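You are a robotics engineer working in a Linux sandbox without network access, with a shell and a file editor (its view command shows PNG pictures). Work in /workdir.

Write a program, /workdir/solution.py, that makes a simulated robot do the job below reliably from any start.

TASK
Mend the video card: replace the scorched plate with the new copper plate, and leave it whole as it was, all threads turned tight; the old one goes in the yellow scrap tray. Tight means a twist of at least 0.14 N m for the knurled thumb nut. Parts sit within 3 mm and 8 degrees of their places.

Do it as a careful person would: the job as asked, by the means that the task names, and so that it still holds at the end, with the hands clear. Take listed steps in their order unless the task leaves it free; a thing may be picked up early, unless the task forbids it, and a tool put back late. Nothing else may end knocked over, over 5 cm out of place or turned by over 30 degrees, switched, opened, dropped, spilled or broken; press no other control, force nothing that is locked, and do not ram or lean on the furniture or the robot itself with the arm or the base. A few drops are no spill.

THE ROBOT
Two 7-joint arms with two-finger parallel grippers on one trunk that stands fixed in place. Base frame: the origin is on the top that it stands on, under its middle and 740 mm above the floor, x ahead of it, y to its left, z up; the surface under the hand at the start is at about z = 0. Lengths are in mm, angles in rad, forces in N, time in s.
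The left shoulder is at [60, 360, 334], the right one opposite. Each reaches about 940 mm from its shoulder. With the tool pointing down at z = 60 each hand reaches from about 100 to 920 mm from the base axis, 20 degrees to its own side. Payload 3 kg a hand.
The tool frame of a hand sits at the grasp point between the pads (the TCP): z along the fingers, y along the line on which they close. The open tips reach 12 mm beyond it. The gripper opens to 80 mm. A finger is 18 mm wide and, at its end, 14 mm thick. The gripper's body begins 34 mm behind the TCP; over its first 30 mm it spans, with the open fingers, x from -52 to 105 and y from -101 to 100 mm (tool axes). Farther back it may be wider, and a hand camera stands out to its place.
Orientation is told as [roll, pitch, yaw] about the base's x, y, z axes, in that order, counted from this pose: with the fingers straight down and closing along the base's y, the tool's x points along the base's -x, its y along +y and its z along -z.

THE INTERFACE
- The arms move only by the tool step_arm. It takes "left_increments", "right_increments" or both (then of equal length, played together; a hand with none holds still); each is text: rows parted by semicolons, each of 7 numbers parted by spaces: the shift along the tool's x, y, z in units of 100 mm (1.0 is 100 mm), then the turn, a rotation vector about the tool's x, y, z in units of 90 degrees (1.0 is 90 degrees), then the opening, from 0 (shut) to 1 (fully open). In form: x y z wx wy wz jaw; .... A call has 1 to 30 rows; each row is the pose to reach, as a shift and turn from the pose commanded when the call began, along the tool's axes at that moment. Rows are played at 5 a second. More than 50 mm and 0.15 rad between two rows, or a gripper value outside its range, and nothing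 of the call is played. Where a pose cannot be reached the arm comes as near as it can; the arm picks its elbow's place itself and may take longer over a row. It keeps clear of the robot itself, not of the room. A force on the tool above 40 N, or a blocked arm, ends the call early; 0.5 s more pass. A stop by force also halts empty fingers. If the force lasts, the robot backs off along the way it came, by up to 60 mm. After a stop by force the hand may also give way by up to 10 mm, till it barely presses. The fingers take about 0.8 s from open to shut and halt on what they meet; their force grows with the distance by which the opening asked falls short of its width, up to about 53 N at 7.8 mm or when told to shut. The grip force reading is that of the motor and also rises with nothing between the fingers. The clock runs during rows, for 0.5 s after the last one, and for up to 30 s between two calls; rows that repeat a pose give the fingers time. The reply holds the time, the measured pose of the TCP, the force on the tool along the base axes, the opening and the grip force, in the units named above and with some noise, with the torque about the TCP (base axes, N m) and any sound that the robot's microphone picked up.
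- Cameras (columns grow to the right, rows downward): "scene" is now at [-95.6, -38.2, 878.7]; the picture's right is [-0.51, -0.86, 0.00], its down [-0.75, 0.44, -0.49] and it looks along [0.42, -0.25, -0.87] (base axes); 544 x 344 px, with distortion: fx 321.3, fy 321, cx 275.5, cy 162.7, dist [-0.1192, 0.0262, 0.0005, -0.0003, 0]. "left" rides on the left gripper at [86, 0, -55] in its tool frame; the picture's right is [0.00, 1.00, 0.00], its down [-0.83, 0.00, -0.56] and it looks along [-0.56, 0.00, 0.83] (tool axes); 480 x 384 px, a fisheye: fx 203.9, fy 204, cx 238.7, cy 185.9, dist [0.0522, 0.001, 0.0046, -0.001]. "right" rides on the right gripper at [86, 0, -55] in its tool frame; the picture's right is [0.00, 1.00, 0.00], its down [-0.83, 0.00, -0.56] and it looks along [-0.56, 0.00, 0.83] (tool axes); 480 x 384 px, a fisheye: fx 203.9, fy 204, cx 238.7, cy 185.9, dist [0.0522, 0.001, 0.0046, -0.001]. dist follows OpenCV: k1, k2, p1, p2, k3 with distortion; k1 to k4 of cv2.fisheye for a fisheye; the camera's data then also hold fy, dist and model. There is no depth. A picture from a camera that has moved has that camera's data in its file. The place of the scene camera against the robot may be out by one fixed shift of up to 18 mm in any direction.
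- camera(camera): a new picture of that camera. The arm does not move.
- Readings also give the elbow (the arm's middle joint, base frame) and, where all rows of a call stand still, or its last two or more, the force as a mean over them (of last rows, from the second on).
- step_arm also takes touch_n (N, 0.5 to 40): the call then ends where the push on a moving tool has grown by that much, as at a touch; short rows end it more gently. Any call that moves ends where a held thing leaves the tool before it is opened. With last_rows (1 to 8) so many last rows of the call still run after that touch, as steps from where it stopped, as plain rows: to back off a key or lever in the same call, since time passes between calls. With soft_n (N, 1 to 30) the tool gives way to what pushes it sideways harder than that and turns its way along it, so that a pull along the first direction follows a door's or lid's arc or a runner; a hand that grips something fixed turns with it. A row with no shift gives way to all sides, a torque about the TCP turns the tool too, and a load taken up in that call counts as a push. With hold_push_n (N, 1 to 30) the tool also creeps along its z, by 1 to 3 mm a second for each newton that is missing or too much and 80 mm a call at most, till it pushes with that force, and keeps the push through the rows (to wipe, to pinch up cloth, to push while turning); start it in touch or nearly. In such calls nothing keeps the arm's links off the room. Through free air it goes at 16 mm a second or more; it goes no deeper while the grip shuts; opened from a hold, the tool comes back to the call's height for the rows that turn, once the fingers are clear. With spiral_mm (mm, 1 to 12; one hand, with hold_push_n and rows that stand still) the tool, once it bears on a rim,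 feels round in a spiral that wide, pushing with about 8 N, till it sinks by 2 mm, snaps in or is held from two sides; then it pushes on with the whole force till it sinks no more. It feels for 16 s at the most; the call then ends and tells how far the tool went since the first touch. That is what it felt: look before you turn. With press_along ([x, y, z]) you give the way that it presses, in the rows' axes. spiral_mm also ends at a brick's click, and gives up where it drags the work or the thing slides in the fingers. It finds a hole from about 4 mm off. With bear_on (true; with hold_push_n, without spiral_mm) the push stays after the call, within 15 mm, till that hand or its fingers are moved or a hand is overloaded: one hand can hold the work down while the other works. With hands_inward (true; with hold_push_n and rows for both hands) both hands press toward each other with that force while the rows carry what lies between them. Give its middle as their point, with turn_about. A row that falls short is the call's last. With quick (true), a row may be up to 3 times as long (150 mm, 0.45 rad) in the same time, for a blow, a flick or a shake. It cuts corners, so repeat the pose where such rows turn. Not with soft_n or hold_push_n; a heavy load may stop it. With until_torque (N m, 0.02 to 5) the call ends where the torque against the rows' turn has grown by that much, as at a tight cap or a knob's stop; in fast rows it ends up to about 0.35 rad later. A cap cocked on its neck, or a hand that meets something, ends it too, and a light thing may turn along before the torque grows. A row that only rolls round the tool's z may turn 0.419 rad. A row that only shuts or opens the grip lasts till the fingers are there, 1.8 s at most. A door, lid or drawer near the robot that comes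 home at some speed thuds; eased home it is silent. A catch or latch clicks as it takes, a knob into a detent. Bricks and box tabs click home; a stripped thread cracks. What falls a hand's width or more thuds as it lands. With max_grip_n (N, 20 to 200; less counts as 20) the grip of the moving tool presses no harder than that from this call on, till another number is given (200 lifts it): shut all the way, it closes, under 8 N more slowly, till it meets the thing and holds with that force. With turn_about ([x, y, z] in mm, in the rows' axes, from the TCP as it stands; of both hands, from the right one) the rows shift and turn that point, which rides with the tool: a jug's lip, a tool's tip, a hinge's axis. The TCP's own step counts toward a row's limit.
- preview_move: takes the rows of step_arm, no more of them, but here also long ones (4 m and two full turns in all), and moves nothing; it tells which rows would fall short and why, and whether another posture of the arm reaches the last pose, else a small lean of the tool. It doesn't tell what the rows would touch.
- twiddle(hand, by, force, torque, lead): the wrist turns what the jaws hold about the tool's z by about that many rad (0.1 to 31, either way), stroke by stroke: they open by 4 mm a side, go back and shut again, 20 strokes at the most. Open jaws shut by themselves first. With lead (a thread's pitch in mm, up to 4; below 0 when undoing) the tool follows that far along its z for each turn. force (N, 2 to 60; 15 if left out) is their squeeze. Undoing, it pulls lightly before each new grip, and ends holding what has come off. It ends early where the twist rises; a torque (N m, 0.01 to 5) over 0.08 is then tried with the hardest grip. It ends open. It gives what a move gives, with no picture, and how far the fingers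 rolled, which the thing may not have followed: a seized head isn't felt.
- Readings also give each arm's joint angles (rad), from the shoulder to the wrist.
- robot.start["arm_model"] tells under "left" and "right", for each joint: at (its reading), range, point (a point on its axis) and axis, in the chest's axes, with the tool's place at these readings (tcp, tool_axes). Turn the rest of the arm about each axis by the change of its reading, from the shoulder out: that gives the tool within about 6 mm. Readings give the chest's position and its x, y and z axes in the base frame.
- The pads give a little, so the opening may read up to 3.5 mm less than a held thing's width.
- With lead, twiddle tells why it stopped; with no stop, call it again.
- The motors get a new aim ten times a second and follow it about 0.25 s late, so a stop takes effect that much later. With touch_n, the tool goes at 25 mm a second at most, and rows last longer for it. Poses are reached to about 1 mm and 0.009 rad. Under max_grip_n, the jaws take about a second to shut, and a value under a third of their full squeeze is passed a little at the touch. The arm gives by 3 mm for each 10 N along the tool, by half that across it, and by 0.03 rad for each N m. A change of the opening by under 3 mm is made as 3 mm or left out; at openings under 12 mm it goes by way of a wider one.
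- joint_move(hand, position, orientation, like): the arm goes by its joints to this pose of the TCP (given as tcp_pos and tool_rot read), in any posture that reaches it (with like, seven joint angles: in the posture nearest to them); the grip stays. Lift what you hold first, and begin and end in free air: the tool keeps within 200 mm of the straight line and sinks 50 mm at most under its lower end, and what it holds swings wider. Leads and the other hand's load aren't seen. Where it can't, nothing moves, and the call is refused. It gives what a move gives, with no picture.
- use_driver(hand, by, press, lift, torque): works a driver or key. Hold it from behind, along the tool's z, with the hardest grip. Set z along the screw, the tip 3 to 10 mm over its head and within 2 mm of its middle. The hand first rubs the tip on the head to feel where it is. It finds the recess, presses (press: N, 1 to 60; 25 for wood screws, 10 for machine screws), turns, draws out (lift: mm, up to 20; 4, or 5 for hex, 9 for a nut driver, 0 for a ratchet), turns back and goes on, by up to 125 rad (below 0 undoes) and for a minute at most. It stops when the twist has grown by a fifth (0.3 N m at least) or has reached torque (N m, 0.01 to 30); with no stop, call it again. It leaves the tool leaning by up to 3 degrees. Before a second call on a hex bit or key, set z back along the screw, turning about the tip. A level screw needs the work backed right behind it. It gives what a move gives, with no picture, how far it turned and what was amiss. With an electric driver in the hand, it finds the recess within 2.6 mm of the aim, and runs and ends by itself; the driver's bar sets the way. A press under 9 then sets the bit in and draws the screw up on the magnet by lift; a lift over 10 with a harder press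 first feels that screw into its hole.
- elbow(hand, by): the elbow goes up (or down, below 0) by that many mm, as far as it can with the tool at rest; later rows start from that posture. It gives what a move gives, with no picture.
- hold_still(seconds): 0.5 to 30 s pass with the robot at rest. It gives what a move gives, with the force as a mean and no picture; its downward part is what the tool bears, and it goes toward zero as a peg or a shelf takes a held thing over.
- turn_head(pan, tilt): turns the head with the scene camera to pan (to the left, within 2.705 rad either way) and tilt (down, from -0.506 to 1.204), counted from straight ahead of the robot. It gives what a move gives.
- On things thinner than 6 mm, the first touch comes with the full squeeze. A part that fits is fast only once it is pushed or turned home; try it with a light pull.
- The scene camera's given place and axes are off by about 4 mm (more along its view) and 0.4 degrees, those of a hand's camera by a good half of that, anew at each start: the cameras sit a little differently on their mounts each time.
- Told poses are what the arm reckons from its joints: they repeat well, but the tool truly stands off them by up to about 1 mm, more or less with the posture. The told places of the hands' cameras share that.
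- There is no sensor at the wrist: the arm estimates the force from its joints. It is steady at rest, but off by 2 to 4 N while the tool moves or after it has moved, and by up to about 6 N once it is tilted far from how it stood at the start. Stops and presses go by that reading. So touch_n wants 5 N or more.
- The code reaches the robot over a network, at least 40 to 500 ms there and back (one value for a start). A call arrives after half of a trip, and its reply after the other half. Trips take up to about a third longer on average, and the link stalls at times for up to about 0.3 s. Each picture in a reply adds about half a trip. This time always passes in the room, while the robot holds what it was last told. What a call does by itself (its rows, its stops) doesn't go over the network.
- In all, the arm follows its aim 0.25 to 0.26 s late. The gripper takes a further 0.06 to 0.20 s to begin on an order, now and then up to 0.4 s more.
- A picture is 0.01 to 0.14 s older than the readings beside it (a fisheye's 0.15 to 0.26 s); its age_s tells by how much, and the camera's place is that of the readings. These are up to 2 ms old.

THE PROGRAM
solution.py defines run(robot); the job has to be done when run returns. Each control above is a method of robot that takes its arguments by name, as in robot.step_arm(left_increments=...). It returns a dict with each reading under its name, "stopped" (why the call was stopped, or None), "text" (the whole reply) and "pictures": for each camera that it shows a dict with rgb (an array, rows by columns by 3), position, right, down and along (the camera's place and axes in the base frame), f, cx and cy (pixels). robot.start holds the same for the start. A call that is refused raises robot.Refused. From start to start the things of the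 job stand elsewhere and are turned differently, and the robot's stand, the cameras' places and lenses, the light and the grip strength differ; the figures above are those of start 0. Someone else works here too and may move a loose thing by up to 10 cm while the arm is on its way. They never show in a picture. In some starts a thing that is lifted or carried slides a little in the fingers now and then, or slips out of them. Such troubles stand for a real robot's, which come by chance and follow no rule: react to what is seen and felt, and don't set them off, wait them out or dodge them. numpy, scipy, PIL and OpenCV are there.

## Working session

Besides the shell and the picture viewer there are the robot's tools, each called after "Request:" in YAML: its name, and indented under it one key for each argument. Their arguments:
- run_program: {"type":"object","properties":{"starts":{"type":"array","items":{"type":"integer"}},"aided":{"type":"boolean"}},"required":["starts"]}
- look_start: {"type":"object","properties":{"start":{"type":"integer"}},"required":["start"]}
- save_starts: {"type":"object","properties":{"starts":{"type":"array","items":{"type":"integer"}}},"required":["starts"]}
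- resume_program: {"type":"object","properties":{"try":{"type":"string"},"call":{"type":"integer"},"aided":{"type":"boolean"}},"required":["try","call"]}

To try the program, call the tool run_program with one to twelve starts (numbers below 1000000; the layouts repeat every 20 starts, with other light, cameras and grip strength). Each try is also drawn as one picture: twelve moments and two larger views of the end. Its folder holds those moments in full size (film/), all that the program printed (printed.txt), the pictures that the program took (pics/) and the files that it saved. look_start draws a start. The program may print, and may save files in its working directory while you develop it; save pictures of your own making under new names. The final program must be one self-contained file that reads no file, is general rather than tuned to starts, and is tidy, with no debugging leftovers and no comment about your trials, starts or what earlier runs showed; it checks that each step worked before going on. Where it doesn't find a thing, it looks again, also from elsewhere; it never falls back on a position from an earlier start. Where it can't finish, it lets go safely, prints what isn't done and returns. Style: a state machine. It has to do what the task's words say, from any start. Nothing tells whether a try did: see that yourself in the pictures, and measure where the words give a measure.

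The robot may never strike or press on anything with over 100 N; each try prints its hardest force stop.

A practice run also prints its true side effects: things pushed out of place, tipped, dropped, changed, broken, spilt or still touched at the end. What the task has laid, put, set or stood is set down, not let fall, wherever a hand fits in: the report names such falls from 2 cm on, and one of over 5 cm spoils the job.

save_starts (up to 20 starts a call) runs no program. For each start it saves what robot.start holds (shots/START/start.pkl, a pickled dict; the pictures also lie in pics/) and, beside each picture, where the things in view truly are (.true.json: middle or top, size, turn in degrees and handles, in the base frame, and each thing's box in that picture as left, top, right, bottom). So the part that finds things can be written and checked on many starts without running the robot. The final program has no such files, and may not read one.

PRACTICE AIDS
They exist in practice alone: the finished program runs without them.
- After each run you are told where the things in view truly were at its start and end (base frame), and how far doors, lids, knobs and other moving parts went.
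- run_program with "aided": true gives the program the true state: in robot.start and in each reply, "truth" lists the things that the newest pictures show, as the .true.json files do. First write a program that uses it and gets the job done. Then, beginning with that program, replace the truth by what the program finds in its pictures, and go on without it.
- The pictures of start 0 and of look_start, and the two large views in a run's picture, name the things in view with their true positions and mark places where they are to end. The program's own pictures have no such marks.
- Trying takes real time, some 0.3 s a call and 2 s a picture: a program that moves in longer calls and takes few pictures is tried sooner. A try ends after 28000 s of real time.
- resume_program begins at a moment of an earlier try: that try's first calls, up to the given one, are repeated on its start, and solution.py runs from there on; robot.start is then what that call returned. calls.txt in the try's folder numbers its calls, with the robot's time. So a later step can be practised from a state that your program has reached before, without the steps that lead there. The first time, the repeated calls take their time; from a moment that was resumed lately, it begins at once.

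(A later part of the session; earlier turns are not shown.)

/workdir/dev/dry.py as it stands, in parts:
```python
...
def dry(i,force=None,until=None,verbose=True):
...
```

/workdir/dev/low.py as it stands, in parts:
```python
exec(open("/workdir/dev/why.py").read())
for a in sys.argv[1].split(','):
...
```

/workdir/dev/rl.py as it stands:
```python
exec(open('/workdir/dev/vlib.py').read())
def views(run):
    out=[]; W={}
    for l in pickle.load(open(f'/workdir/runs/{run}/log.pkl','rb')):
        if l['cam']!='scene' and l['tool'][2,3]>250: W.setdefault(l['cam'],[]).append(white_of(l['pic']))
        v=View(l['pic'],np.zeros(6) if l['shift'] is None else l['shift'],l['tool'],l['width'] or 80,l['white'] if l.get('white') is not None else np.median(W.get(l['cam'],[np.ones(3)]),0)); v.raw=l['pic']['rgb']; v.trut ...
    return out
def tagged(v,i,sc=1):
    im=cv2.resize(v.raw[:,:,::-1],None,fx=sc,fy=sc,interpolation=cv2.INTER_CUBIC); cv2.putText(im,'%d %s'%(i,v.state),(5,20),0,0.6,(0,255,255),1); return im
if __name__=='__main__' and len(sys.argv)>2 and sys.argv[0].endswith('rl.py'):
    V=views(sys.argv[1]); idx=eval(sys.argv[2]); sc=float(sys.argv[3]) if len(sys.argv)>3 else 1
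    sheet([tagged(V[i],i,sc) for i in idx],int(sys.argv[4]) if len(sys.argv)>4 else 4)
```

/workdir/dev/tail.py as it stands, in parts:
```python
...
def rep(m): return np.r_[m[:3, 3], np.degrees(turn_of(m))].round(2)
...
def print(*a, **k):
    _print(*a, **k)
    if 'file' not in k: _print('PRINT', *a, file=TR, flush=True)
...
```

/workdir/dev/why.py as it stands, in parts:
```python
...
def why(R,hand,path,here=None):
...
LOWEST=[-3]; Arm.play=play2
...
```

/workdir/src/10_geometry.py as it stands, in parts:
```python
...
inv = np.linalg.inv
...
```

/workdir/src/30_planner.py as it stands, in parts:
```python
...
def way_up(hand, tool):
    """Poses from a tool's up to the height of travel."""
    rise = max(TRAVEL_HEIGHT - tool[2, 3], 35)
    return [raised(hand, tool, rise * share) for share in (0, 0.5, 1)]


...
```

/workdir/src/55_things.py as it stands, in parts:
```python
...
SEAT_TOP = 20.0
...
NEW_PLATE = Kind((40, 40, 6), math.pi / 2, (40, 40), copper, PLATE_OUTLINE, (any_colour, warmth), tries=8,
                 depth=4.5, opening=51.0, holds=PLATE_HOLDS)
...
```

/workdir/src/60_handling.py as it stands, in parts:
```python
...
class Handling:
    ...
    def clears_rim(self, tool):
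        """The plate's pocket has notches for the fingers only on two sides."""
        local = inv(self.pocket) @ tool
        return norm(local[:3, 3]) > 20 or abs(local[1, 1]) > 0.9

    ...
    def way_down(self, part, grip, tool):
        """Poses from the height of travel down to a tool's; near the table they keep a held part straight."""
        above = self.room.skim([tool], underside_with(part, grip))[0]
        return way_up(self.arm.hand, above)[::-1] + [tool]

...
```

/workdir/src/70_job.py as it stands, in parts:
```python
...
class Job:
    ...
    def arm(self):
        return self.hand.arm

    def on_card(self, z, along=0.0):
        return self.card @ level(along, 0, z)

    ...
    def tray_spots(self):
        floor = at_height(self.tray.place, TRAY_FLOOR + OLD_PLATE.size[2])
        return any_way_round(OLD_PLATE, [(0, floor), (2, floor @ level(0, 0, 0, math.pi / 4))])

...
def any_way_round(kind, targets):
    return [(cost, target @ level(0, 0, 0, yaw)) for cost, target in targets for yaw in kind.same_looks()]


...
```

```bash
cd /workdir; sed -n '/== UNDO_NUT second/,$p' runs/023_start5/trace.txt | grep -v "plans\|preview" | sed 's/the force on the tool changed.*//; s/stops so far: 2//' | cut -c1-230 | tail -48; python3 dev/rl.py 023_start5 "range(9,len(V))" 1.0 4
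```

```text
   #102 t247 l rows12  [193.8, 155.8, 70.4] [-0.001, 0.004, -0.267] F [-0.8, -2.3, -1.7] Mz 0.04 w 32.6  
   #103 t250 l rows12 {'max_grip_n': 200} [195.5, 156.4, 71.2] [0.0, 0.004, -2.604] F [4.4, -0.1, 1.7] Mz -0.08 w 18.5  
   #104 t254 l rows12  [194.7, 155.5, 71.4] [-0.001, 0.002, -0.267] F [1.1, -4.2, -1.4] Mz -0.05 w 32.6  
   #105 t258 l rows12 {'max_grip_n': 200} [195.0, 156.0, 71.9] [0.0, 0.002, -2.611] F [6.8, -2.6, -0.3] Mz -0.09 w 18.5  
   #106 t263 l rows12  [194.8, 155.0, 71.7] [-0.002, 0.002, -0.267] F [-0.8, -1.8, -0.8] Mz 0.1 w 32.6  
   #107 t266 l rows12 {'max_grip_n': 200} [195.6, 156.4, 72.7] [0.002, 0.004, -2.604] F [4.5, 1.0, -0.2] Mz -0.02 w 18.5  
   #108 t268 l rows6 {'touch_n': 12} [195.5, 156.2, 76.4] [0.003, 0.003, -2.608] F [5.5, 2.0, -0.9] Mz -0.16 w 18.5  
   #109 t270 l rows5 {'touch_n': 14} [194.6, 155.6, 92.2] [0.002, 0.002, -2.616] F [-0.1, -2.4, 1.3] Mz -0.11 w 18.5  
   #110 picture 13 nut [193.0, 155.0, 89.0] y8.0 t0; nut [193.0, -140.0, 12.0] y8.0 t0
  fit NUT 1 [ 158.01  134.8    79.91    1.46    0.22 -149.88] q0.61 moved [ 42.11  -0.39 -20.21   0.01   0.97  -0.  ]
  slide 46.41 [ -42.11    0.     12.21   -0.   -179.03   -0.  ]
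== PARK_NUT second nut left t270
   #112 t276 l rows15  [345.5, 261.9, 73.1] [-0.002, -0.014, -2.615] F [0.5, -3.4, -1.1] Mz 0.02 w 18.5  
   #113 t278 l rows6 {'touch_n': 6} [345.6, 261.5, 45.6] [-0.002, -0.014, -2.615] F [0.5, -1.4, -0.6] Mz 0.18 w 18.5  
   #114 t281 l rows11 {'touch_n': 6} [345.7, 261.5, 20.4] [-0.002, -0.014, -2.615] F [1.0, -3.2, -2.0] Mz 0.14 w 18.5  
PRINT Trouble at "take the thumb nuts off": the second nut did not come to stand.
== RECOVER second nut left t281
   #116 t285 l rows11  [320.6, 360.6, 72.7] [0.0, -0.014, -3.138] F [1.7, -3.1, -1.3] Mz -0.06 w 18.5  
   #117 t288 l rows6 {'touch_n': 6} [320.8, 360.5, 46.0] [0.002, -0.014, -3.138] F [-1.5, -3.1, -0.1] Mz 0.17 w 18.5  
   #118 t291 l rows11 {'touch_n': 6} [321.1, 360.3, 20.9] [0.0, -0.014, -3.138] F [-0.3, -3.1, -1.2] Mz 0.08 w 18.5  
PRINT Trouble at "put things right after a trouble": the second nut did not come to stand.
== RECOVER second nut left t291
   #120 t294 l rows11  [290.7, 284.8, 73.3] [0.002, -0.014, -3.136] F [-0.6, -3.6, -0.7] Mz -0.01 w 18.5  
   #121 t297 l rows6 {'touch_n': 6} [291.5, 285.3, 46.0] [0.002, -0.014, -3.138] F [-0.8, -2.5, 0.5] Mz 0.08 w 18.5  
   #122 t300 l rows11 {'touch_n': 6} [291.1, 285.2, 20.1] [0.0, -0.014, -3.138] F [0.3, -1.8, -0.7] Mz 0.12 w 18.5  
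PRINT Trouble at "put things right after a trouble": the second nut did not come to stand.
== RECOVER second nut left t300
   #124 t304 l rows11  [321.1, 195.4, 74.3] [0.0, -0.017, -3.138] F [0.6, -2.5, -0.6] Mz 0.09 w 18.5  
   #125 t306 l rows6 {'touch_n': 6} [321.7, 195.3, 44.9] [-0.002, -0.017, -3.138] F [0.0, -2.1, -0.5] Mz 0.14 w 18.5  
   #126 t309 l rows11 {'touch_n': 6} [321.6, 195.4, 20.2] [-0.002, -0.017, -3.14] F [-1.1, -3.2, -2.1] Mz 0.07 w 18.5  
PRINT Trouble at "put things right after a trouble": the second nut did not come to stand.
   #128 t315 l rows21  [111.8, 134.7, 73.4] [0.0, -0.017, -3.138] F [1.0, -1.3, 1.4] Mz 0.01 w 18.5  
   #129 t317 l rows6 {'touch_n': 6} [112.0, 134.9, 45.2] [-0.002, -0.017, -3.14] F [-0.2, -1.0, -0.6] Mz 0.13 w 18.5  
   #130 t320 l rows11 {'touch_n': 6} [111.3, 134.5, 20.4] [0.0, -0.017, -3.138] F [0.3, -3.9, -0.3] Mz 0.14 w 18.5  
   #131 t322 l rows3 {'touch_n': 6} [111.6, 134.6, 15.4] [-0.002, -0.017, -3.138] F [1.0, -3.9, 0.3] Mz 0.04 w 18.5  stopped in row 3 (left hand): 
   #132 t324 l rows3  [111.6, 134.6, 15.3] [-0.002, -0.017, -3.138] F [1.0, -3.8, 0.4] Mz 0.03 w 38.5  
   #133 t326 l rows6  [111.6, 134.3, 57.5] [0.0, -0.017, -3.14] F [1.8, -1.5, -0.9] Mz -0.07 w 38.5  
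   #134 t328 l rows3  [111.6, 134.3, 57.4] [-0.002, -0.017, -3.138] F [2.0, -1.1, -0.9] Mz -0.08 w 49.5  
   #135 t330 l rows3  [111.3, 134.9, 115.1] [-0.002, -0.016, -3.138] F [0.2, -3.3, -2.4] Mz -0.13 w 49.5  
   #136 t333 l joint_move  [259.8, 76.9, 133.2] [0.094, 0.394, 2.43] F [-3.8, -2.2, -0.4] Mz 0.16 w 49.5 ([0.091, -0.052, 1.11, 2.721, 2.335, -0.075, 1.272], 'dev 0.01') 
   #137 t335 l joint_move  [345.0, 47.9, 188.0] [-0.274, 0.525, 1.498] F [-0.4, -0.2, 0.8] Mz 0.0 w 49.5 ([0.04, -0.23, 0.951, 2.731, 1.778, 0.246, 0.895], 'dev 0.01') 
   #138 t337 l joint_move  [373.0, 70.0, 231.7] [-0.433, 0.239, 0.711] F [0.4, -1.5, 1.6] Mz 0.02 w 49.5 ([-0.005, -0.403, 0.78, 2.745, 1.203, 0.564, 0.539], 'dev 0.04') 
   #139 t339 l joint_move  [368.6, 154.5, 257.2] [-0.171, 0.014, 0.089] F [-0.5, -2.6, -1.1] Mz 0.06 w 49.5 ([-0.105, -0.597, 0.667, 2.758, 0.665, 0.902, 0.148], 'dev 0.01') 
   #140 t340 l joint_move  [343.0, 292.3, 298.5] [0.218, 0.189, -0.344] F [-0.8, -1.1, -1.7] Mz -0.14 w 49.5 ([-0.169, -0.773, 0.51, 2.766, 0.11, 1.237, -0.223], 'dev 0.03') 
   #141 t342 l joint_move  [393.6, 413.8, 363.8] [0.012, 0.246, -0.161] F [1.9, -4.9, -1.9] Mz -0.04 w 49.5 ([-0.548, -0.571, 0.374, 2.471, 0.091, 1.433, -0.436], 'dev 0.02') 
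   #142 t344 l joint_move  [361.0, 595.8, 415.1] [-0.159, 0.264, 0.08] F [1.1, -4.9, 0.7] Mz -0.18 w 49.5 ([-0.862, -0.358, 0.175, 2.185, 0.038, 1.616, -0.611], 'dev 0.00') 
   #143 t346 l joint_move  [212.1, 757.0, 446.7] [-0.304, 0.276, 0.356] F [1.2, -3.0, 0.4] Mz -0.13 w 49.5 ([-1.232, -0.152, 0.024, 1.901, 0.005, 1.799, -0.81], 'dev 0.03') 
PRINT Not done: take the thumb nuts off; take the shroud and the heat sink off; put the scorched plate in the tray; fit the copper plate; put the heat sink and the shroud back; put the thumb nuts back; turn the thumb nuts tight; c
```

View /workdir/tmp/m.png

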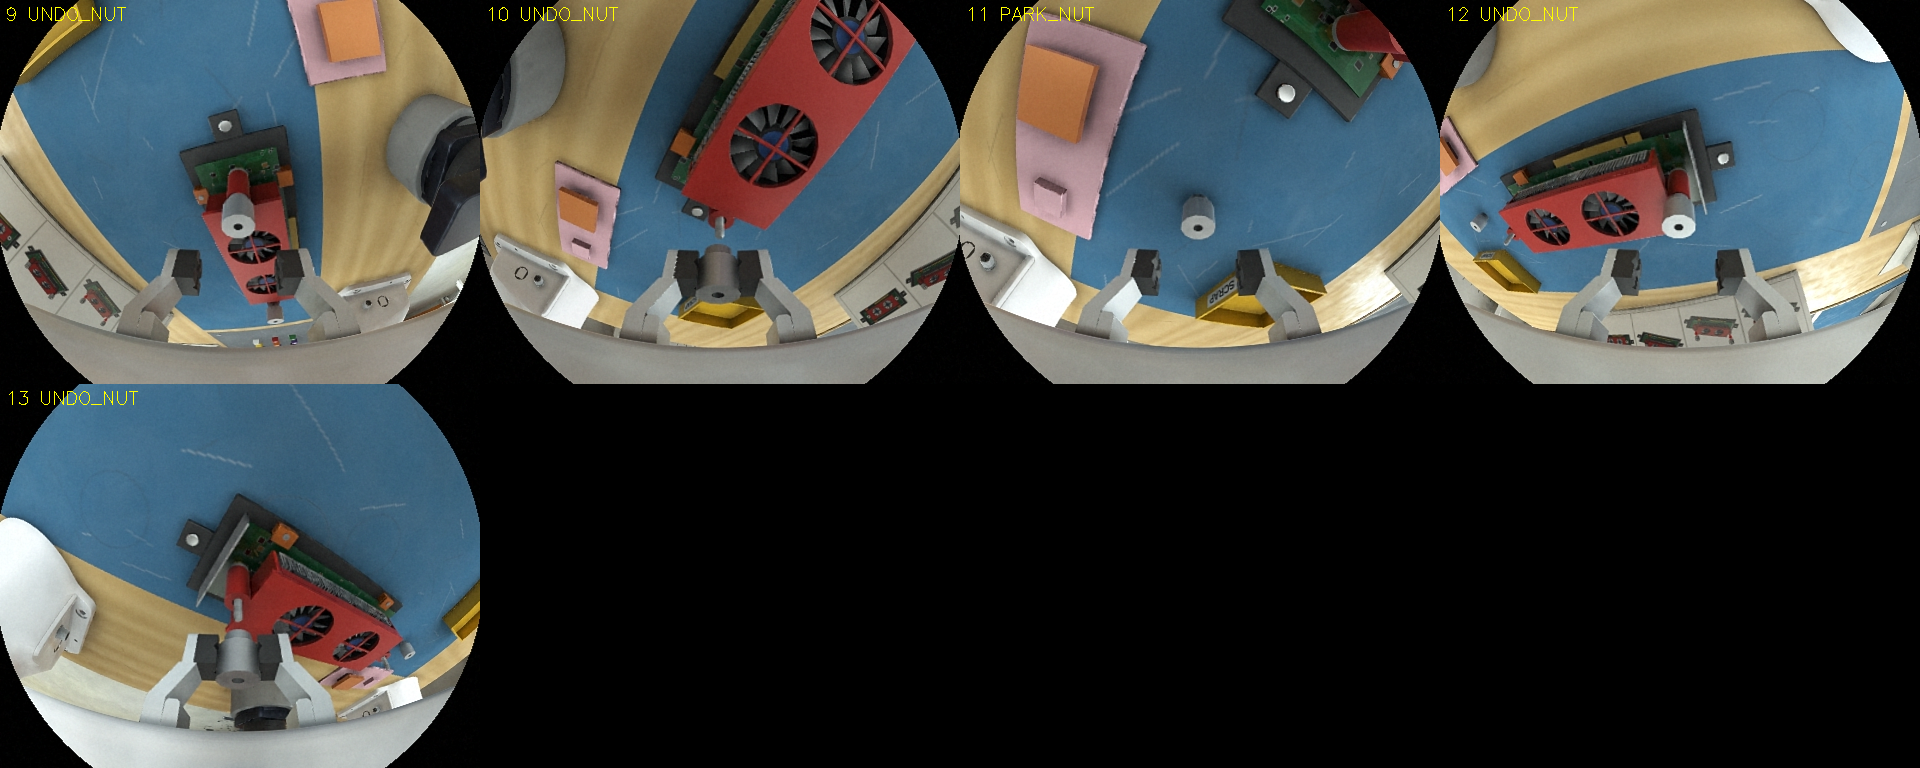

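```bash
cd /workdir; cat dev/why.py; cat src/20_kinematics.py; grep -n "touch_n': 14" -B2 -A3 runs/023_start0/trace.txt | cut -c1-220 | head -20
```

```text
exec(open("/workdir/dev/top.py").read())
def fixed_terms(R,balls,radius):
    u=balls[...,2]-radius; T={}
    T['unseen']=np.maximum(u-UNSEEN_HEIGHT,WORK_RADIUS-norm(balls[...,:2]-R.work,axis=-1)-radius); T['table']=4*(u-12); T['mast']=mast_distance(balls)-radius-7
    for side in SIDE: T['col'+side[0]]=np.maximum(norm(balls[...,:2]-shoulder(side)[:2],axis=-1)-BASE_KEEP_OUT,balls[...,2]-190)-radius
    for k,f in enumerate(BASE_FEET): T['foot%d'%k]=f.distance(balls)-radius-20
    for k,f in enumerate(R.tall): T['leaf%d'%k]=f.distance(balls)-radius-8
    for k,f in R.low.items(): T[k]=5*(f.distance(balls)-radius)
    return T
def worst(R,hand,q):
    if np.isnan(q).any(): return 'nan'
    balls,tcp,down=arm_shape(hand,q)
    own=distances(balls[NEAR_BALLS],balls[FAR_BALLS])-SELF_GAPS
    T={'q%d'%(k+1):v for k,v in enumerate(200*np.minimum(q-JOINT_LOW,JOINT_HIGH-q)-8)}; k2=sorted(T,key=T.get); T[k2[0]]=max(T[k2[0]],min(T[k2[1]]-10,3)); T['own']=own[SELF_PAIRS].min(); T['straight']=100*(q[3]-.5)
    T['partner']=((distances(balls[MOVING_BALLS],arm_shape(other(hand),R.joints[other(hand)])[0])-BALL_RADIUS).min(-1)-BALL_RADIUS[MOVING_BALLS]-25).min()
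    for k,v in fixed_terms(R,balls[MOVING_BALLS],BALL_RADIUS[MOVING_BALLS]).items(): T[k+'/L%d'%BALL_LINK[MOVING_BALLS][v.argmin()]]=v.min()
    k=min(T,key=T.get); return '%s %.0f'%(k,T[k])
def why(R,hand,path,here=None):
    tools=path[:1]+densify(path,30,0.3); hs=R.hand_slack(tools)
    if hs.min()<=0:
        k=hs.argmin(); T=fixed_terms(R,carry(tools[k],BALL_CENTRE[HAND_BALLS]),BALL_RADIUS[HAND_BALLS]); n=min(T,key=lambda n:T[n].min())
        return 'hand %s %.0f at %d/%d %s'%(n,hs.min(),k,len(tools),tools[k][:3,3].round())
    P=postures_at(hand,tools[0]) if here is None else here[None]
    if here is None:
        P=P[np.abs(P[:,2])<2.3]
        if not len(P): return 'no posture'
        s=R.slack(hand,P,True)
        if s.max()<=0: return 'start '+worst(R,hand,P[s.argmax()])+' (%.0f)'%s.max()
        P=P[s>0]
    C=follow(hand,P,tools); S=R.slack(hand,C); b=S.min(-1).argmax(); k=S[b].argmin()
    if S[b].min()<-900: b=(S>0).cumprod(1).sum(1).argmax(); k=(S[b]>0).argmin()
    return '%s %s at %d/%d %s %s (of %d)'%('OK' if S[b].min()>0 else 'path',worst(R,hand,C[b,k]),k,len(tools),tools[k][:3,3].round(),C[b,k],len(P))
LAST=[]; SWITCH[0]=not sys.argv[0].endswith('why.py')
_plans=Room.plans
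def plans(s,hand,options,wanted,from_here=False):
    seen=[]
    def it():
        for o in options: seen.append(o); yield o
    r=_plans(s,hand,it(),wanted,from_here)
    LAST[:]=[copy.copy(s),dict(s.low),hand,seen,s.joints[hand].copy() if from_here else None,r]; return r
Room.plans=plans
import inspect
_play=Arm.play
def play2(self,rows,**o):
    tools=densify([self.tool]+[t for t,_ in rows],30,0.3); c=follow(self.hand,[self.joints],tools)[0]; s=self.room.slack(self.hand,c)
    if s.min()<LOWEST[0]:
        k=s.argmin(); print('    low',[f.function for f in inspect.stack()[1:5]],worst(self.room,self.hand,c[k]),'%d/%d'%(k,len(c)),tools[k][:3,3].round(),'tilt %.2f'%tilt_of(tools[k]),c[k],'from',self.joints)
    return _play(self,rows,**o)
LOWEST=[-3]; Arm.play=play2
if __name__=='__main__' and sys.argv[0].endswith('why.py'):
    for a in sys.argv[1].split(','):
        job,card=dry(int(a.rstrip('lr')),{'l':'left','r':'right'}.get(a[-1]),verbose=False)
        R,low,hand,seen,here,r=LAST; R.low=low; n=int(sys.argv[2]) if len(sys.argv)>2 else 15
        print('  options',len(seen),'found',len(r),'here',here)
        out=[(c,why(R,hand,p,here)) for c,p,d in seen[:400]]
        import collections; print('  ',collections.Counter(' '.join(w.split()[:2]) for c,w in out).most_common(8))
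        out=[o for o in out if not o[1].startswith('hand')] or out
        for c,w in out[::max(1,len(out)//n)]: print('   %.1f'%c,w)
# ----------------------------------------------------------------------------- the robot's shape

SIDE = {'right': 1.0, 'left': -1.0}
JOINT_OFFSETS = [(0, 0, 0), (0, 0, -1), (0, 316, 1), (82.5, 0, 1), (-82.5, 384, -1), (0, 0, 1), (88, 0, 1)]
JOINT_SIGNS = np.array([1, 1, 1, -1, 1, -1, 1])
TOOL_LENGTH = 207.0
JOINT_LOW = np.array([-2.862, -1.728, -2.862, 0.105, -2.862, -0.576, -3.648])
JOINT_HIGH = np.array([2.862, 1.728, 2.862, 3.037, 2.862, 3.124, 2.077])

# Balls (x, y, z, radius) that cover each link in its own frame; the last frame is the tool's.
LINK_BALLS = [
    [(0, -80, 0, 58), (0, -30, 0, 60), (0, -10, -60, 58), (0, 0, -120, 58), (0, 0, -170, 58)],
    [(0, 0, 30, 60), (0, 0, 80, 58), (0, -60, 15, 58), (0, -120, 0, 58), (0, -170, 0, 58)],
    [(0, 0, -60, 55), (0, 0, -100, 58), (40, 25, -35, 55), (82, 60, 0, 55), (82, 20, 0, 55)],
    [(0, 0, 20, 55), (0, 0, 60, 55), (-40, 35, 25, 55), (-82, 95, 0, 58), (-82, 60, 0, 55)],
    [(0, 0, -220, 58), (0, 45, -180, 48), (0, 75, -135, 35), (0, 85, -95, 35), (0, 90, -55, 38),
     (0, 55, 0, 50), (0, 80, 0, 50)],
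    [(0, 0, 0, 50), (0, 0, -15, 48), (45, 15, 0, 50), (88, 35, 0, 48), (88, -10, 0, 48)],
    [],
    [(0, 0, -130, 46), (87, 0, -63, 22), (70, 0, -90, 18), (45, 0, -115, 22)]
    + [(0, y, z, 31) for y in (-72, -36, 0, 36, 72) for z in (-82, -65)],
]
BALL_LINK = np.array([link for link, balls in enumerate(LINK_BALLS) for _ in balls])
BALL_CENTRE = np.array([ball[:3] for balls in LINK_BALLS for ball in balls], float)
BALL_RADIUS = np.array([ball[3] for balls in LINK_BALLS for ball in balls], float)


def other(hand):
    return 'left' if hand == 'right' else 'right'


def shoulder(hand):
    return np.array([60.0, -360.0 * SIDE[hand], 334.0])


def about_z(angle):
    cos, sin = np.cos(angle), np.sin(angle)
    matrix = np.zeros(np.shape(angle) + (3, 3))
    matrix[..., 0, 0], matrix[..., 0, 1], matrix[..., 1, 0], matrix[..., 1, 1] = cos, -sin, sin, cos
    matrix[..., 2, 2] = 1
    return matrix


def about_x(quarters):
    return np.array([[1.0, 0, 0], [0, 1 - abs(quarters), -quarters], [0, quarters, 1 - abs(quarters)]])


def mirrored(hand, matrix):
    """The left arm is the right one's mirror image: turns a pose of the one into that of the other."""
    mirror = np.diag([1.0, SIDE[hand], 1.0, 1.0])
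    return mirror @ matrix @ mirror


def link_frames(joints):
    """Origins and axes of the right arm's seven links and its tool, for any array of postures."""
    angles = np.asarray(joints, float) * JOINT_SIGNS + [0, 0, 0, 0, 0, math.pi, math.pi]
    origin = np.broadcast_to(shoulder('right'), angles.shape[:-1] + (3,))
    rotation = np.eye(3)
    origins, rotations = [], []
    for index, (across, along, quarters) in enumerate(JOINT_OFFSETS):
        origin = origin + rotation @ np.array([across, -along * quarters, 0.0])
        rotation = rotation @ about_x(quarters) @ about_z(angles[..., index])
        origins.append(origin)
        rotations.append(rotation)
    origins.append(origin + rotation[..., 2] * TOOL_LENGTH)
    return np.stack(origins, -2), np.stack(rotations + [rotation], -3)


def tool_pose(hand, joints):
    origins, rotations = link_frames(joints)
    matrix = level(*origins[-1])
    matrix[:3, :3] = rotations[-1]
    return mirrored(hand, matrix)


def arm_shape(hand, joints, load=np.zeros((1, 3))):
    """The centres of an arm's balls, the places of points in its tool's frame, and the downward part of its z."""
    origins, rotations = link_frames(joints)
    side = (1, SIDE[hand], 1)
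    balls = origins[..., BALL_LINK, :] + (rotations[..., BALL_LINK, :, :] * BALL_CENTRE[:, None, :]).sum(-1)
    points = origins[..., -1:, :] + (load * side) @ np.swapaxes(rotations[..., -1, :, :], -1, -2)
    return balls * side, points * side, -rotations[..., -1, 2, 2]


def postures_at(hand, tool, wrist_step=0.04):
    """The arm's postures that give a tool pose, swept over the last joint's range."""
    tool = mirrored(hand, tool)
    q7 = np.arange(JOINT_LOW[6], JOINT_HIGH[6], wrist_step)
    wrist = tool[:3, :3] @ about_z(-q7 - math.pi) @ about_x(-1)
    wrist_point = tool[:3, 3] - tool[:3, 2] * TOOL_LENGTH - 88 * wrist[..., 0]
    back = np.einsum('nij,ni->nj', wrist, shoulder('right') - wrist_point)
    upper, fore = math.hypot(316, 82.5), math.hypot(384, 82.5)
    cosine = (upper ** 2 + fore ** 2 - (back * back).sum(-1)) / (2 * upper * fore)
    q4 = math.pi + math.atan2(82.5, 316) + math.atan2(82.5, 384) - np.arccos(np.clip(cosine, -1, 1))
    across = 82.5 - 82.5 * np.cos(q4) + 316 * np.sin(q4)
    along = -384 - 316 * np.cos(q4) - 82.5 * np.sin(q4)
    sine = back[:, 2] / across
    exists = (np.abs(cosine) < 1) & (np.abs(sine) < 1)
    first = np.arcsin(np.clip(sine, -1, 1))
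    found = []
    for q5 in (first, wrap(math.pi - first)):
        q6 = np.arctan2(along, across * np.cos(q5)) - np.arctan2(back[:, 1], back[:, 0])
        rest = wrist @ about_z(-q6) @ about_x(-1) @ about_z(-q5) @ about_x(1) @ about_z(q4) @ about_x(-1)
        q2 = np.arccos(np.clip(rest[:, 2, 2], -1, 1))
        for sign in (1, -1):
            q1 = np.arctan2(sign * rest[:, 1, 2], sign * rest[:, 0, 2])
            q3 = np.arctan2(sign * rest[:, 2, 1], -sign * rest[:, 2, 0])
            bend = wrap(math.pi - q6 - 1.27) + 1.27
            found.append(np.stack([q1, sign * q2, q3, q4, q5, bend, q7], -1)[exists])
    found = np.concatenate(found)
    return found[((found > JOINT_LOW) & (found < JOINT_HIGH)).all(-1)]


def least_motion(jacobian, error):
    square = np.swapaxes(jacobian, 1, 2) @ jacobian + 1e-5 * np.eye(6)
    return (jacobian @ np.linalg.solve(square, error[..., None]))[..., 0]


def follow(hand, postures, tools):
    """How postures go on along close tool poses with the least joint motion; nan where they can't."""
    joints = np.array(postures, float)
    course = np.full((len(joints), len(tools), 7), np.nan)
    alive = np.arange(len(joints))
    for index, tool in enumerate(mirrored(hand, np.array(tools))):
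        moving = alive
        for _ in range(12):
            now = joints[moving]
            origins, rotations = link_frames(now)
            twist = tool[:3, :3] @ np.swapaxes(rotations[:, -1], 1, 2)
            turn = (twist[:, [2, 0, 1], [1, 2, 0]] - twist[:, [1, 2, 0], [2, 0, 1]]) / 2
            error = np.concatenate([(tool[:3, 3] - origins[:, -1]) / 1000, turn], -1)
            axes = rotations[:, :7, :, 2] * JOINT_SIGNS[:, None]
            jacobian = np.concatenate([np.cross(axes, origins[:, -1:] - origins[:, :7]) / 1000, axes], -1)
            step = least_motion(jacobian, error)
            stuck = ((now <= JOINT_LOW) & (step < 0)) | ((now >= JOINT_HIGH) & (step > 0))
            if stuck.any():
                step = least_motion(jacobian * ~stuck[..., None], error)
            size = np.abs(step).max(-1)
            joints[moving] = np.clip(now + step / np.maximum(size / 0.2, 1)[:, None], JOINT_LOW, JOINT_HIGH)
            moving = moving[(size > 0.05) | (norm(error, axis=-1) > 0.02)]
            if not len(moving):
                break
        alive = np.setdiff1d(alive, moving)
        if not len(alive):
            break
        course[alive, index] = joints[alive]
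    return course


133-   #121 t243 r rows6 {'max_grip_n': 200} [245.9, -365.4, 72.5] [-0.005, 0.0, -2.22] F [-5.1, 0.9, 1.1] Mz -0.05 w 19.2  
134-   #122 t245 r rows6 {'touch_n': 12} [245.8, -365.5, 77.2] [-0.005, 0.0, -2.22] F [-4.0, 0.9, -1.0] Mz -0.16 w 19.2  
135:   #123 t248 r rows5 {'touch_n': 14} [246.6, -365.8, 92.4] [-0.003, 0.0, -2.225] F [-0.2, -0.3, -1.2] Mz -0.12 w 19.2  
136-   #124 picture 10 nut [245.0, -194.0, 64.0] y-90.0 t0; nut [246.0, -366.0, 88.0] y-8.0 t0
137-  fit NUT 1 [ 246.71 -367.75  100.36    0.03    0.25 -127.48] q0.95 moved [ 1.48  1.25 -0.03  0.    0.11  0.  ]
138-  slide 1.44 [  -0.    0.   -8.   -0. -180.   -0.]
--
178-   #158 t357 r rows12 {'max_grip_n': 200} [244.2, -193.7, 72.5] [-0.003, -0.005, 2.634] F [-4.7, 0.6, -0.2] Mz 0.0 w 19.1  
179-   #159 t359 r rows6 {'touch_n': 12} [244.6, -194.1, 76.9] [-0.005, -0.007, 2.634] F [-5.8, 1.4, -1.8] Mz -0.16 w 19.0  
180:   #160 t360 r rows5 {'touch_n': 14} [244.4, -194.9, 86.6] [-0.007, 0.004, 2.622] F [-0.6, -0.6, -1.4] Mz -0.24 w 19.0  
181-   #161 picture 13 nut [246.0, -195.0, 83.0] y-3.0 t1
182-  fit NUT 1 [ 245.77 -195.88   95.24   -1.09   -0.29  150.23] q0.95 moved [-1.71  0.11  0.64 -0.01  0.5   0.  ]
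183-  slide 2.05 [  -0.    0.   -8.   -0. -180.   -0.]
--
213-   #186 t403 r rows7 {'touch_n': 7} [245.7, -281.0, 52.9] [0.0, 0.0, -1.569] F [-0.6, -0.9, 0.1] Mz -0.09 w 80.0  
214-   #187 t405 r rows3 {'max_grip_n': 200} [245.8, -280.9, 52.9] [0.0, 0.0, -1.569] F [-0.5, -0.9, 0.4] Mz -0.1 w 57.1  
215:   #188 t408 r rows12 {'touch_n': 14} [246.0, -281.3, 106.6] [0.0, 0.0, -1.569] F [0.0, -1.2, -1.5] Mz -0.19 w 57.1  
216-   #189 picture 16 sink [245.0, -280.0, 30.0] y-90.0 t0; fan [245.0, -247.0, 42.0] y-90.0 t0; fan [245.0, -313.0, 42.0] y-90.0 t0; shroud [246.0, -280.0, 91.0] y-90.0 t0
217-  fit SHROUD 1 [ 247.17 -281.69  106.01    0.05    0.1   -89.77] q0.91 moved [-0.01  1.17  0.31 -0.03  0.1   0.12]
218-  slide 0.47 [  -0.39    0.      0.59   -0.   -179.9    -0.  ]
```

```bash
cd /workdir; export OMP_NUM_THREADS=1; (python3 dev/dry.py 11,17 v > tmp/d1.txt 2>&1 &); python3 dev/dry.py 6,15,19 v > tmp/d2.txt 2>&1; sleep 5; cat tmp/d1.txt tmp/d2.txt; cat dev/t12.py | head -40
```

```text
11 right SURVEY F+ hops 15 slack 15 1s {'right': -3.8, 'left': -35.8} low views 4 
11 right UNDO_NUT0 F+ hops 5 slack -5 6s stroke -3.9 
11 right PARK_NUT0 F+ hops 0 slack 0 10s [130. 115.   0.]
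11 right UNDO_NUT1 F+ hops 4 slack -6 2s stroke -2.4 
11 right PARK_NUT1 F+ hops 3 slack 3 6s [190.  10. -90.]
11 right PARK_COOLER F+ hops 3 slack -2 7s [-215.  -20.   90.]
11 right PARK_COOLER F+ hops 5 slack 3 4s [ -5. 100.   0.]
11 right SCRAP_OLD_PLATE TROUBLE the arm found no way HIGH 0s
11 left SCRAP_OLD_PLATE TROUBLE the arm found no way HIGH 0s
17 right SURVEY F- hops 17 slack 16 3s {'right': -3.5, 'left': -35.8} low views 4 
17 right UNDO_NUT0 F- hops 2 slack 3 7s stroke -3.9 
17 right PARK_NUT0 F- hops 0 slack 3 8s [205.  -5.  30.]
17 right UNDO_NUT1 F- hops 7 slack 3 2s stroke -2.4 
17 right PARK_NUT1 F- hops 0 slack 3 4s [-260.   85.    0.]
17 right PARK_COOLER F- hops 7 slack 1 3s HIGH [ 235. -230. -150.]
17 right PARK_COOLER F- hops 4 slack 2 4s [-215.   10.   60.]
17 right SCRAP_OLD_PLATE TROUBLE the arm found no way HIGH 0s
17 left SCRAP_OLD_PLATE TROUBLE the arm found no way HIGH 0s
6 left SURVEY F+ hops 15 slack 11 1s {'right': -7.8, 'left': -7.1} low views 4 
6 left UNDO_NUT0 F+ hops 1 slack 3 5s stroke -3.9 
6 left PARK_NUT0 F+ hops 0 slack 3 8s [175.  70. -60.]
6 left UNDO_NUT1 F+ hops 5 slack 2 7s stroke -3.9 
6 left PARK_NUT1 F+ hops 0 slack 3 1s [-170.  -50.   30.]
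6 left PARK_COOLER F+ hops 3 slack 3 6s [-215.   10.   60.]
6 left PARK_COOLER F+ hops 3 slack 3 4s [-185. -170.   30.]
6 left SCRAP_OLD_PLATE F- hops 12 slack 7 5s 
6 left FIT_NEW_PLATE TROUBLE the arm found no way HIGH 0s
6 right FIT_NEW_PLATE TROUBLE the arm found no way HIGH 0s
15 right SURVEY F- hops 23 slack 1 3s {'right': -3.2, 'left': -4.1} low views 3 
15 right UNDO_NUT0 F- hops 4 slack 3 1s stroke -0.8 
15 right PARK_NUT0 TROUBLE follow failed 7s
15 left PARK_NUT0 TROUBLE the arm found no way HIGH 0s
19 right SURVEY n hops 12 slack 27 1s {'right': 0.1, 'left': -0.6} low views 4 
19 right UNDO_NUT0 n hops 5 slack 5 6s stroke -3.9 
19 right PARK_NUT0 n hops 3 slack 4 5s [160. 115. 150.]
19 right UNDO_NUT1 n hops 4 slack 12 1s stroke -3.9 
19 right PARK_NUT1 n hops 0 slack 88 0s [-140.   85.  -60.]
19 right PARK_COOLER n hops 2 slack 14 2s [-230.   55.  -90.]
19 right PARK_COOLER n hops 2 slack 12 1s [ -5. 160.   0.]
19 right SCRAP_OLD_PLATE F+ hops 6 slack 14 7s 
19 right FIT_NEW_PLATE TROUBLE follow failed 3s
exec(open('/workdir/dev/vlib.py').read())
def room_for(i):
    L=layout(i); card=at_height(L['fan shroud'],0); room=Room()
    room.joints={'left':REST.copy(),'right':REST.copy()}; room.work=card[:2,3]; room.low.update(card_solids(card))
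    tr=L.get('video card leaflet')
    edge=at_height(tr@level(0,-96.5),0) if tr is not None else card@{15:level(-5,180),16:level(-115,235,0,-0.04)}[i]
    room.tall=leaflet_solids(edge)
    return room,card,L
if __name__=='__main__':
  for i in (13,17,18,11,0,15,16,19):
    room,card,L=room_for(i); rng=np.random.default_rng(1)
    P=[]
    for z,us in ((375,(0,)),(117,(-86,0,86,288))):
        for u in us:
            q=np.concatenate([postures_at('right',card@level(u,121 if u>200 else 20*(z>300),z,yaw)@FINGERS_DOWN) for yaw in np.arange(0,6.28,0.5)])
            q=q[room.slack('right',q,True)>5]
            if len(q): P+=list(q[rng.integers(len(q),size=2)])
    out=[]
    for k in range(14):
        a,b=rng.choice(len(P),2,replace=False); t0=time.time()
        for seed in range(3):
            r=room.route('right',P[a],P[b],seed)
            if r is not None: break
        out.append('%s(%d,%.1fs)'%('X' if r is None else len(r),seed,time.time()-t0))
        if r is None: print('   ',P[a],P[b])
    print(i,len(P),*out)
```

```bash
cd /workdir; cat dev/top.py; cat > dev/w2.py <<'E'
exec(open("/workdir/dev/why.py").read().split("if __name__")[0])
SWITCH[0]=False; LOWEST[0]=-99
for a in sys.argv[1].split(','):
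    job,card=dry(int(a.rstrip('lr')),{'l':'left','r':'right'}.get(a[-1]),verbose=False)
    R,H,part,hand=job.room,job.hand,job.part,job.arm.hand
    print({k:(rep(inv(card)@inv(b.to_box))[[0,1,5]].round()) for k,b in R.low.items()})
    R.low.pop(part.name,None)
    targets=job.tray_spots() if part is job.old_plate else any_way_round(NEW_PLATE,[(0,job.on_card(SEAT_TOP))])
    for c,g in part.kind.grips:
        f=part.place@g
        if H.clears_rim(f): print('pick',c,rep(g)[3:].round(),why(R,hand,way_up(hand,f)[::-1]))
        for _,t in targets[:4]:
            if H.clears_rim(f) and H.clears_rim(t@g) and why(R,hand,way_up(hand,f)[::-1]).startswith('OK'): print('     put',why(R,hand,H.way_down(part,g,t@g)))
E
export OMP_NUM_THREADS=1; (python3 dev/w2.py 11,17 > tmp/d1.txt 2>&1 &); python3 dev/w2.py 6 > tmp/d2.txt 2>&1; sleep 25; cat tmp/d1.txt tmp/d2.txt | cut -c1-420
```

```text
exec(open("/workdir/dev/dry.py").read())
def P(p): p=np.asarray(p); return np.stack([330-p[...,1]*0.4, 270-p[...,0]*0.4],-1).round().astype(np.int32)
def poly(im,m,l,w,col,fill=False):
    pts=P(carry(m,[(-l/2,-w/2,0),(l/2,-w/2,0),(l/2,w/2,0),(-l/2,w/2,0)]))
    cv2.fillPoly(im,[pts],col) if fill else cv2.polylines(im,[pts],True,col,1,cv2.LINE_AA)
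def top(i):
    room,card,L=room_for(i); im=np.full((420,660,3),255,np.uint8)
    poly(im,card@level(25,60),670,270,(255,220,180),True)
    for y in (-360,360):
        poly(im,level(10,y),210,190,(90,90,90)); cv2.circle(im,tuple(P((60,y)).tolist()),int(94*.4),(0,0,0),1)
    cv2.circle(im,tuple(P((0,0)).tolist()),20,(0,0,0),-1); poly(im,level(-16,0),178,54,(0,0,0))
    poly(im,card,216,84,(0,120,0),True); poly(im,card,160,58,(0,0,220),True)
    poly(im,card@level(288,121),104,104,(0,200,230),True); poly(im,at_height(L['copper plate'],0),40,40,(0,100,200),True)
    poly(im,L['copper plate']@level(39,0),150,70,(200,100,255))
    f=inv(room.tall[0].to_box)
    for z in (-150,150): cv2.line(im,*[tuple(P(carry(f,(x,-10,z))).tolist()) for x in (-210,210)],(160,0,160),2 if z<0 else 1)
    cv2.putText(im,str(i),(10,25),0,0.8,(0,0,0),2); return im
if __name__=='__main__' and sys.argv[0].endswith('top.py'):
    sheet([top(i) for i in eval(sys.argv[1])],3)
11 right SCRAP_OLD_PLATE TROUBLE the arm found no way HIGH 0s
11 right SCRAP_OLD_PLATE F+/15/15/1s F+/5/-5/5s F+/0/0/9s F+/4/-6/2s F+/3/3/5s F+/3/-2/5s F+/5/3/3s
{'tray': array([288., 121.,   0.]), 'copper plate': array([ 161., -103.,   18.]), 'board': array([0., 0., 0.]), 'stud -1': array([-86.,   0.,   0.]), 'bracket -1': array([-99.,   0.,   0.]), 'stud 1': array([86.,  0.,  0.]), 'bracket 1': array([99.,  0.,  0.]), 'first nut': array([130., 115.,   0.]), 'second nut': array([190.,  10., -90.]), 'shroud': array([-215.,  -20.,   90.]), 'heat sink': array([ -5., 100.,   0.]
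pick 0 [  0. 180.   0.] hand colr -10 at 4/5 [ 245. -380.   27.]
pick 0 [180.  -0.   0.] hand colr -10 at 4/5 [ 245. -380.   27.]
pick 5 [  -0. -169.   -0.] hand colr -7 at 4/5 [ 245. -380.   29.]
pick 5 [179.  -0.  18.] hand colr -12 at 4/5 [ 245. -380.   29.]
pick 10 [  -0. -157.   -0.] hand colr -3 at 0/5 [ 245. -380.  115.]
pick 10 [176.  -0.  36.] hand colr -12 at 4/5 [ 245. -380.   30.]
pick 14 [  -0. -151.   -0.] hand colr -1 at 0/5 [ 245. -380.  115.]
pick 14 [174.  -0.  45.] hand colr -11 at 4/5 [ 245. -380.   30.]
pick 18 [  -0. -147.   -0.] start q6 -4 (-4)
pick 18 [172.  -0.  51.] hand colr -11 at 3/5 [ 245. -380.   52.]
17 right SCRAP_OLD_PLATE TROUBLE the arm found no way HIGH 0s
17 right SCRAP_OLD_PLATE F-/17/16/2s F-/2/3/5s F-/0/3/7s F-/7/3/1s F-/0/3/3s !F-/7/1/2s F-/4/2/4s
{'tray': array([288., 121.,   0.]), 'copper plate': array([ 190., -128.,   20.]), 'board': array([0., 0., 0.]), 'stud -1': array([-86.,   0.,   0.]), 'bracket -1': array([-99.,   0.,   0.]), 'stud 1': array([86.,  0.,  0.]), 'bracket 1': array([99.,  0.,  0.]), 'first nut': array([205.,  -5.,  30.]), 'second nut': array([-260.,   85.,    0.]), 'shroud': array([ 235., -230., -150.]), 'heat sink': array([-215.,   10., 
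pick 0 [  0. 180.   0.] hand colr -10 at 4/5 [ 245. -380.   27.]
pick 0 [180.  -0.   0.] hand colr -10 at 4/5 [ 245. -380.   27.]
pick 5 [  -0. -169.   -0.] hand colr -7 at 4/5 [ 245. -380.   29.]
pick 5 [179.  -0.  18.] hand colr -12 at 4/5 [ 245. -380.   29.]
pick 10 [  -0. -157.   -0.] hand colr -3 at 0/5 [ 245. -380.  115.]
pick 10 [176.  -0.  36.] hand colr -12 at 4/5 [ 245. -380.   30.]
pick 14 [  -0. -151.   -0.] hand colr -1 at 0/5 [ 245. -380.  115.]
pick 14 [174.  -0.  45.] hand colr -11 at 4/5 [ 245. -380.   30.]
pick 18 [  -0. -147.   -0.] start q6 -4 (-4)
pick 18 [172.  -0.  51.] hand colr -11 at 3/5 [ 245. -380.   52.]
6 left FIT_NEW_PLATE TROUBLE the arm found no way HIGH 0s
6 left FIT_NEW_PLATE F+/15/11/1s F+/1/3/5s F+/0/3/7s F+/5/2/6s F+/0/3/1s F+/3/3/5s F+/3/3/4s F-/12/7/4s
{'tray': array([288., 121.,   0.]), 'board': array([ 0., -0.,  0.]), 'stud -1': array([-86.,   0.,   0.]), 'bracket -1': array([-99.,   0.,   0.]), 'stud 1': array([86.,  0.,  0.]), 'bracket 1': array([99.,  0.,  0.]), 'first nut': array([175.,  70., -60.]), 'second nut': array([-170.,  -50.,   30.]), 'shroud': array([-215.,   10.,   60.]), 'heat sink': array([-185., -170.,   30.]), 'scorched plate': array([288., 121
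pick 0 [  0. 180.   0.] hand foot1 -37 at 4/5 [ 77. 213.  26.]
pick 0 [ 127. -127.   -0.] hand foot1 -38 at 4/5 [ 77. 213.  26.]
pick 0 [180.  -0.   0.] hand foot1 -37 at 4/5 [ 77. 213.  26.]
pick 0 [127. 127.   0.] hand foot1 -38 at 4/5 [ 77. 213.  26.]
pick 5 [  -0. -169.   -0.] hand foot1 -29 at 4/5 [ 77. 213.  28.]
pick 5 [ 121. -121.   12.] hand foot1 -31 at 4/5 [ 77. 213.  28.]
pick 5 [179.  -0.  18.] hand foot1 -39 at 4/5 [ 77. 213.  28.]
pick 5 [-121. -121.  -12.] hand foot1 -39 at 4/5 [ 77. 213.  28.]
pick 10 [  -0. -157.   -0.] hand foot1 -21 at 4/5 [ 77. 213.  29.]
pick 10 [ 115. -115.   23.] hand foot1 -22 at 4/5 [ 77. 213.  29.]
pick 10 [176.  -0.  36.] hand coll -44 at 4/5 [ 77. 213.  29.]
pick 10 [-115. -115.  -23.] hand coll -47 at 4/5 [ 77. 213.  29.]
pick 14 [  -0. -151.   -0.] hand foot1 -17 at 4/5 [ 77. 213.  29.]
pick 14 [ 111. -111.   28.] hand foot1 -17 at 4/5 [ 77. 213.  29.]
pick 14 [174.  -0.  45.] hand coll -51 at 4/5 [ 77. 213.  29.]
pick 14 [-111. -111.  -28.] hand coll -53 at 4/5 [ 77. 213.  29.]
pick 18 [  -0. -147.   -0.] hand foot1 -14 at 4/5 [ 77. 213.  29.]
pick 18 [ 108. -108.   32.] hand foot1 -13 at 4/5 [ 77. 213.  29.]
pick 18 [172.  -0.  51.] hand coll -56 at 4/5 [ 77. 213.  29.]
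pick 18 [-108. -108.  -32.] hand coll -58 at 4/5 [ 77. 213.  29.]
```

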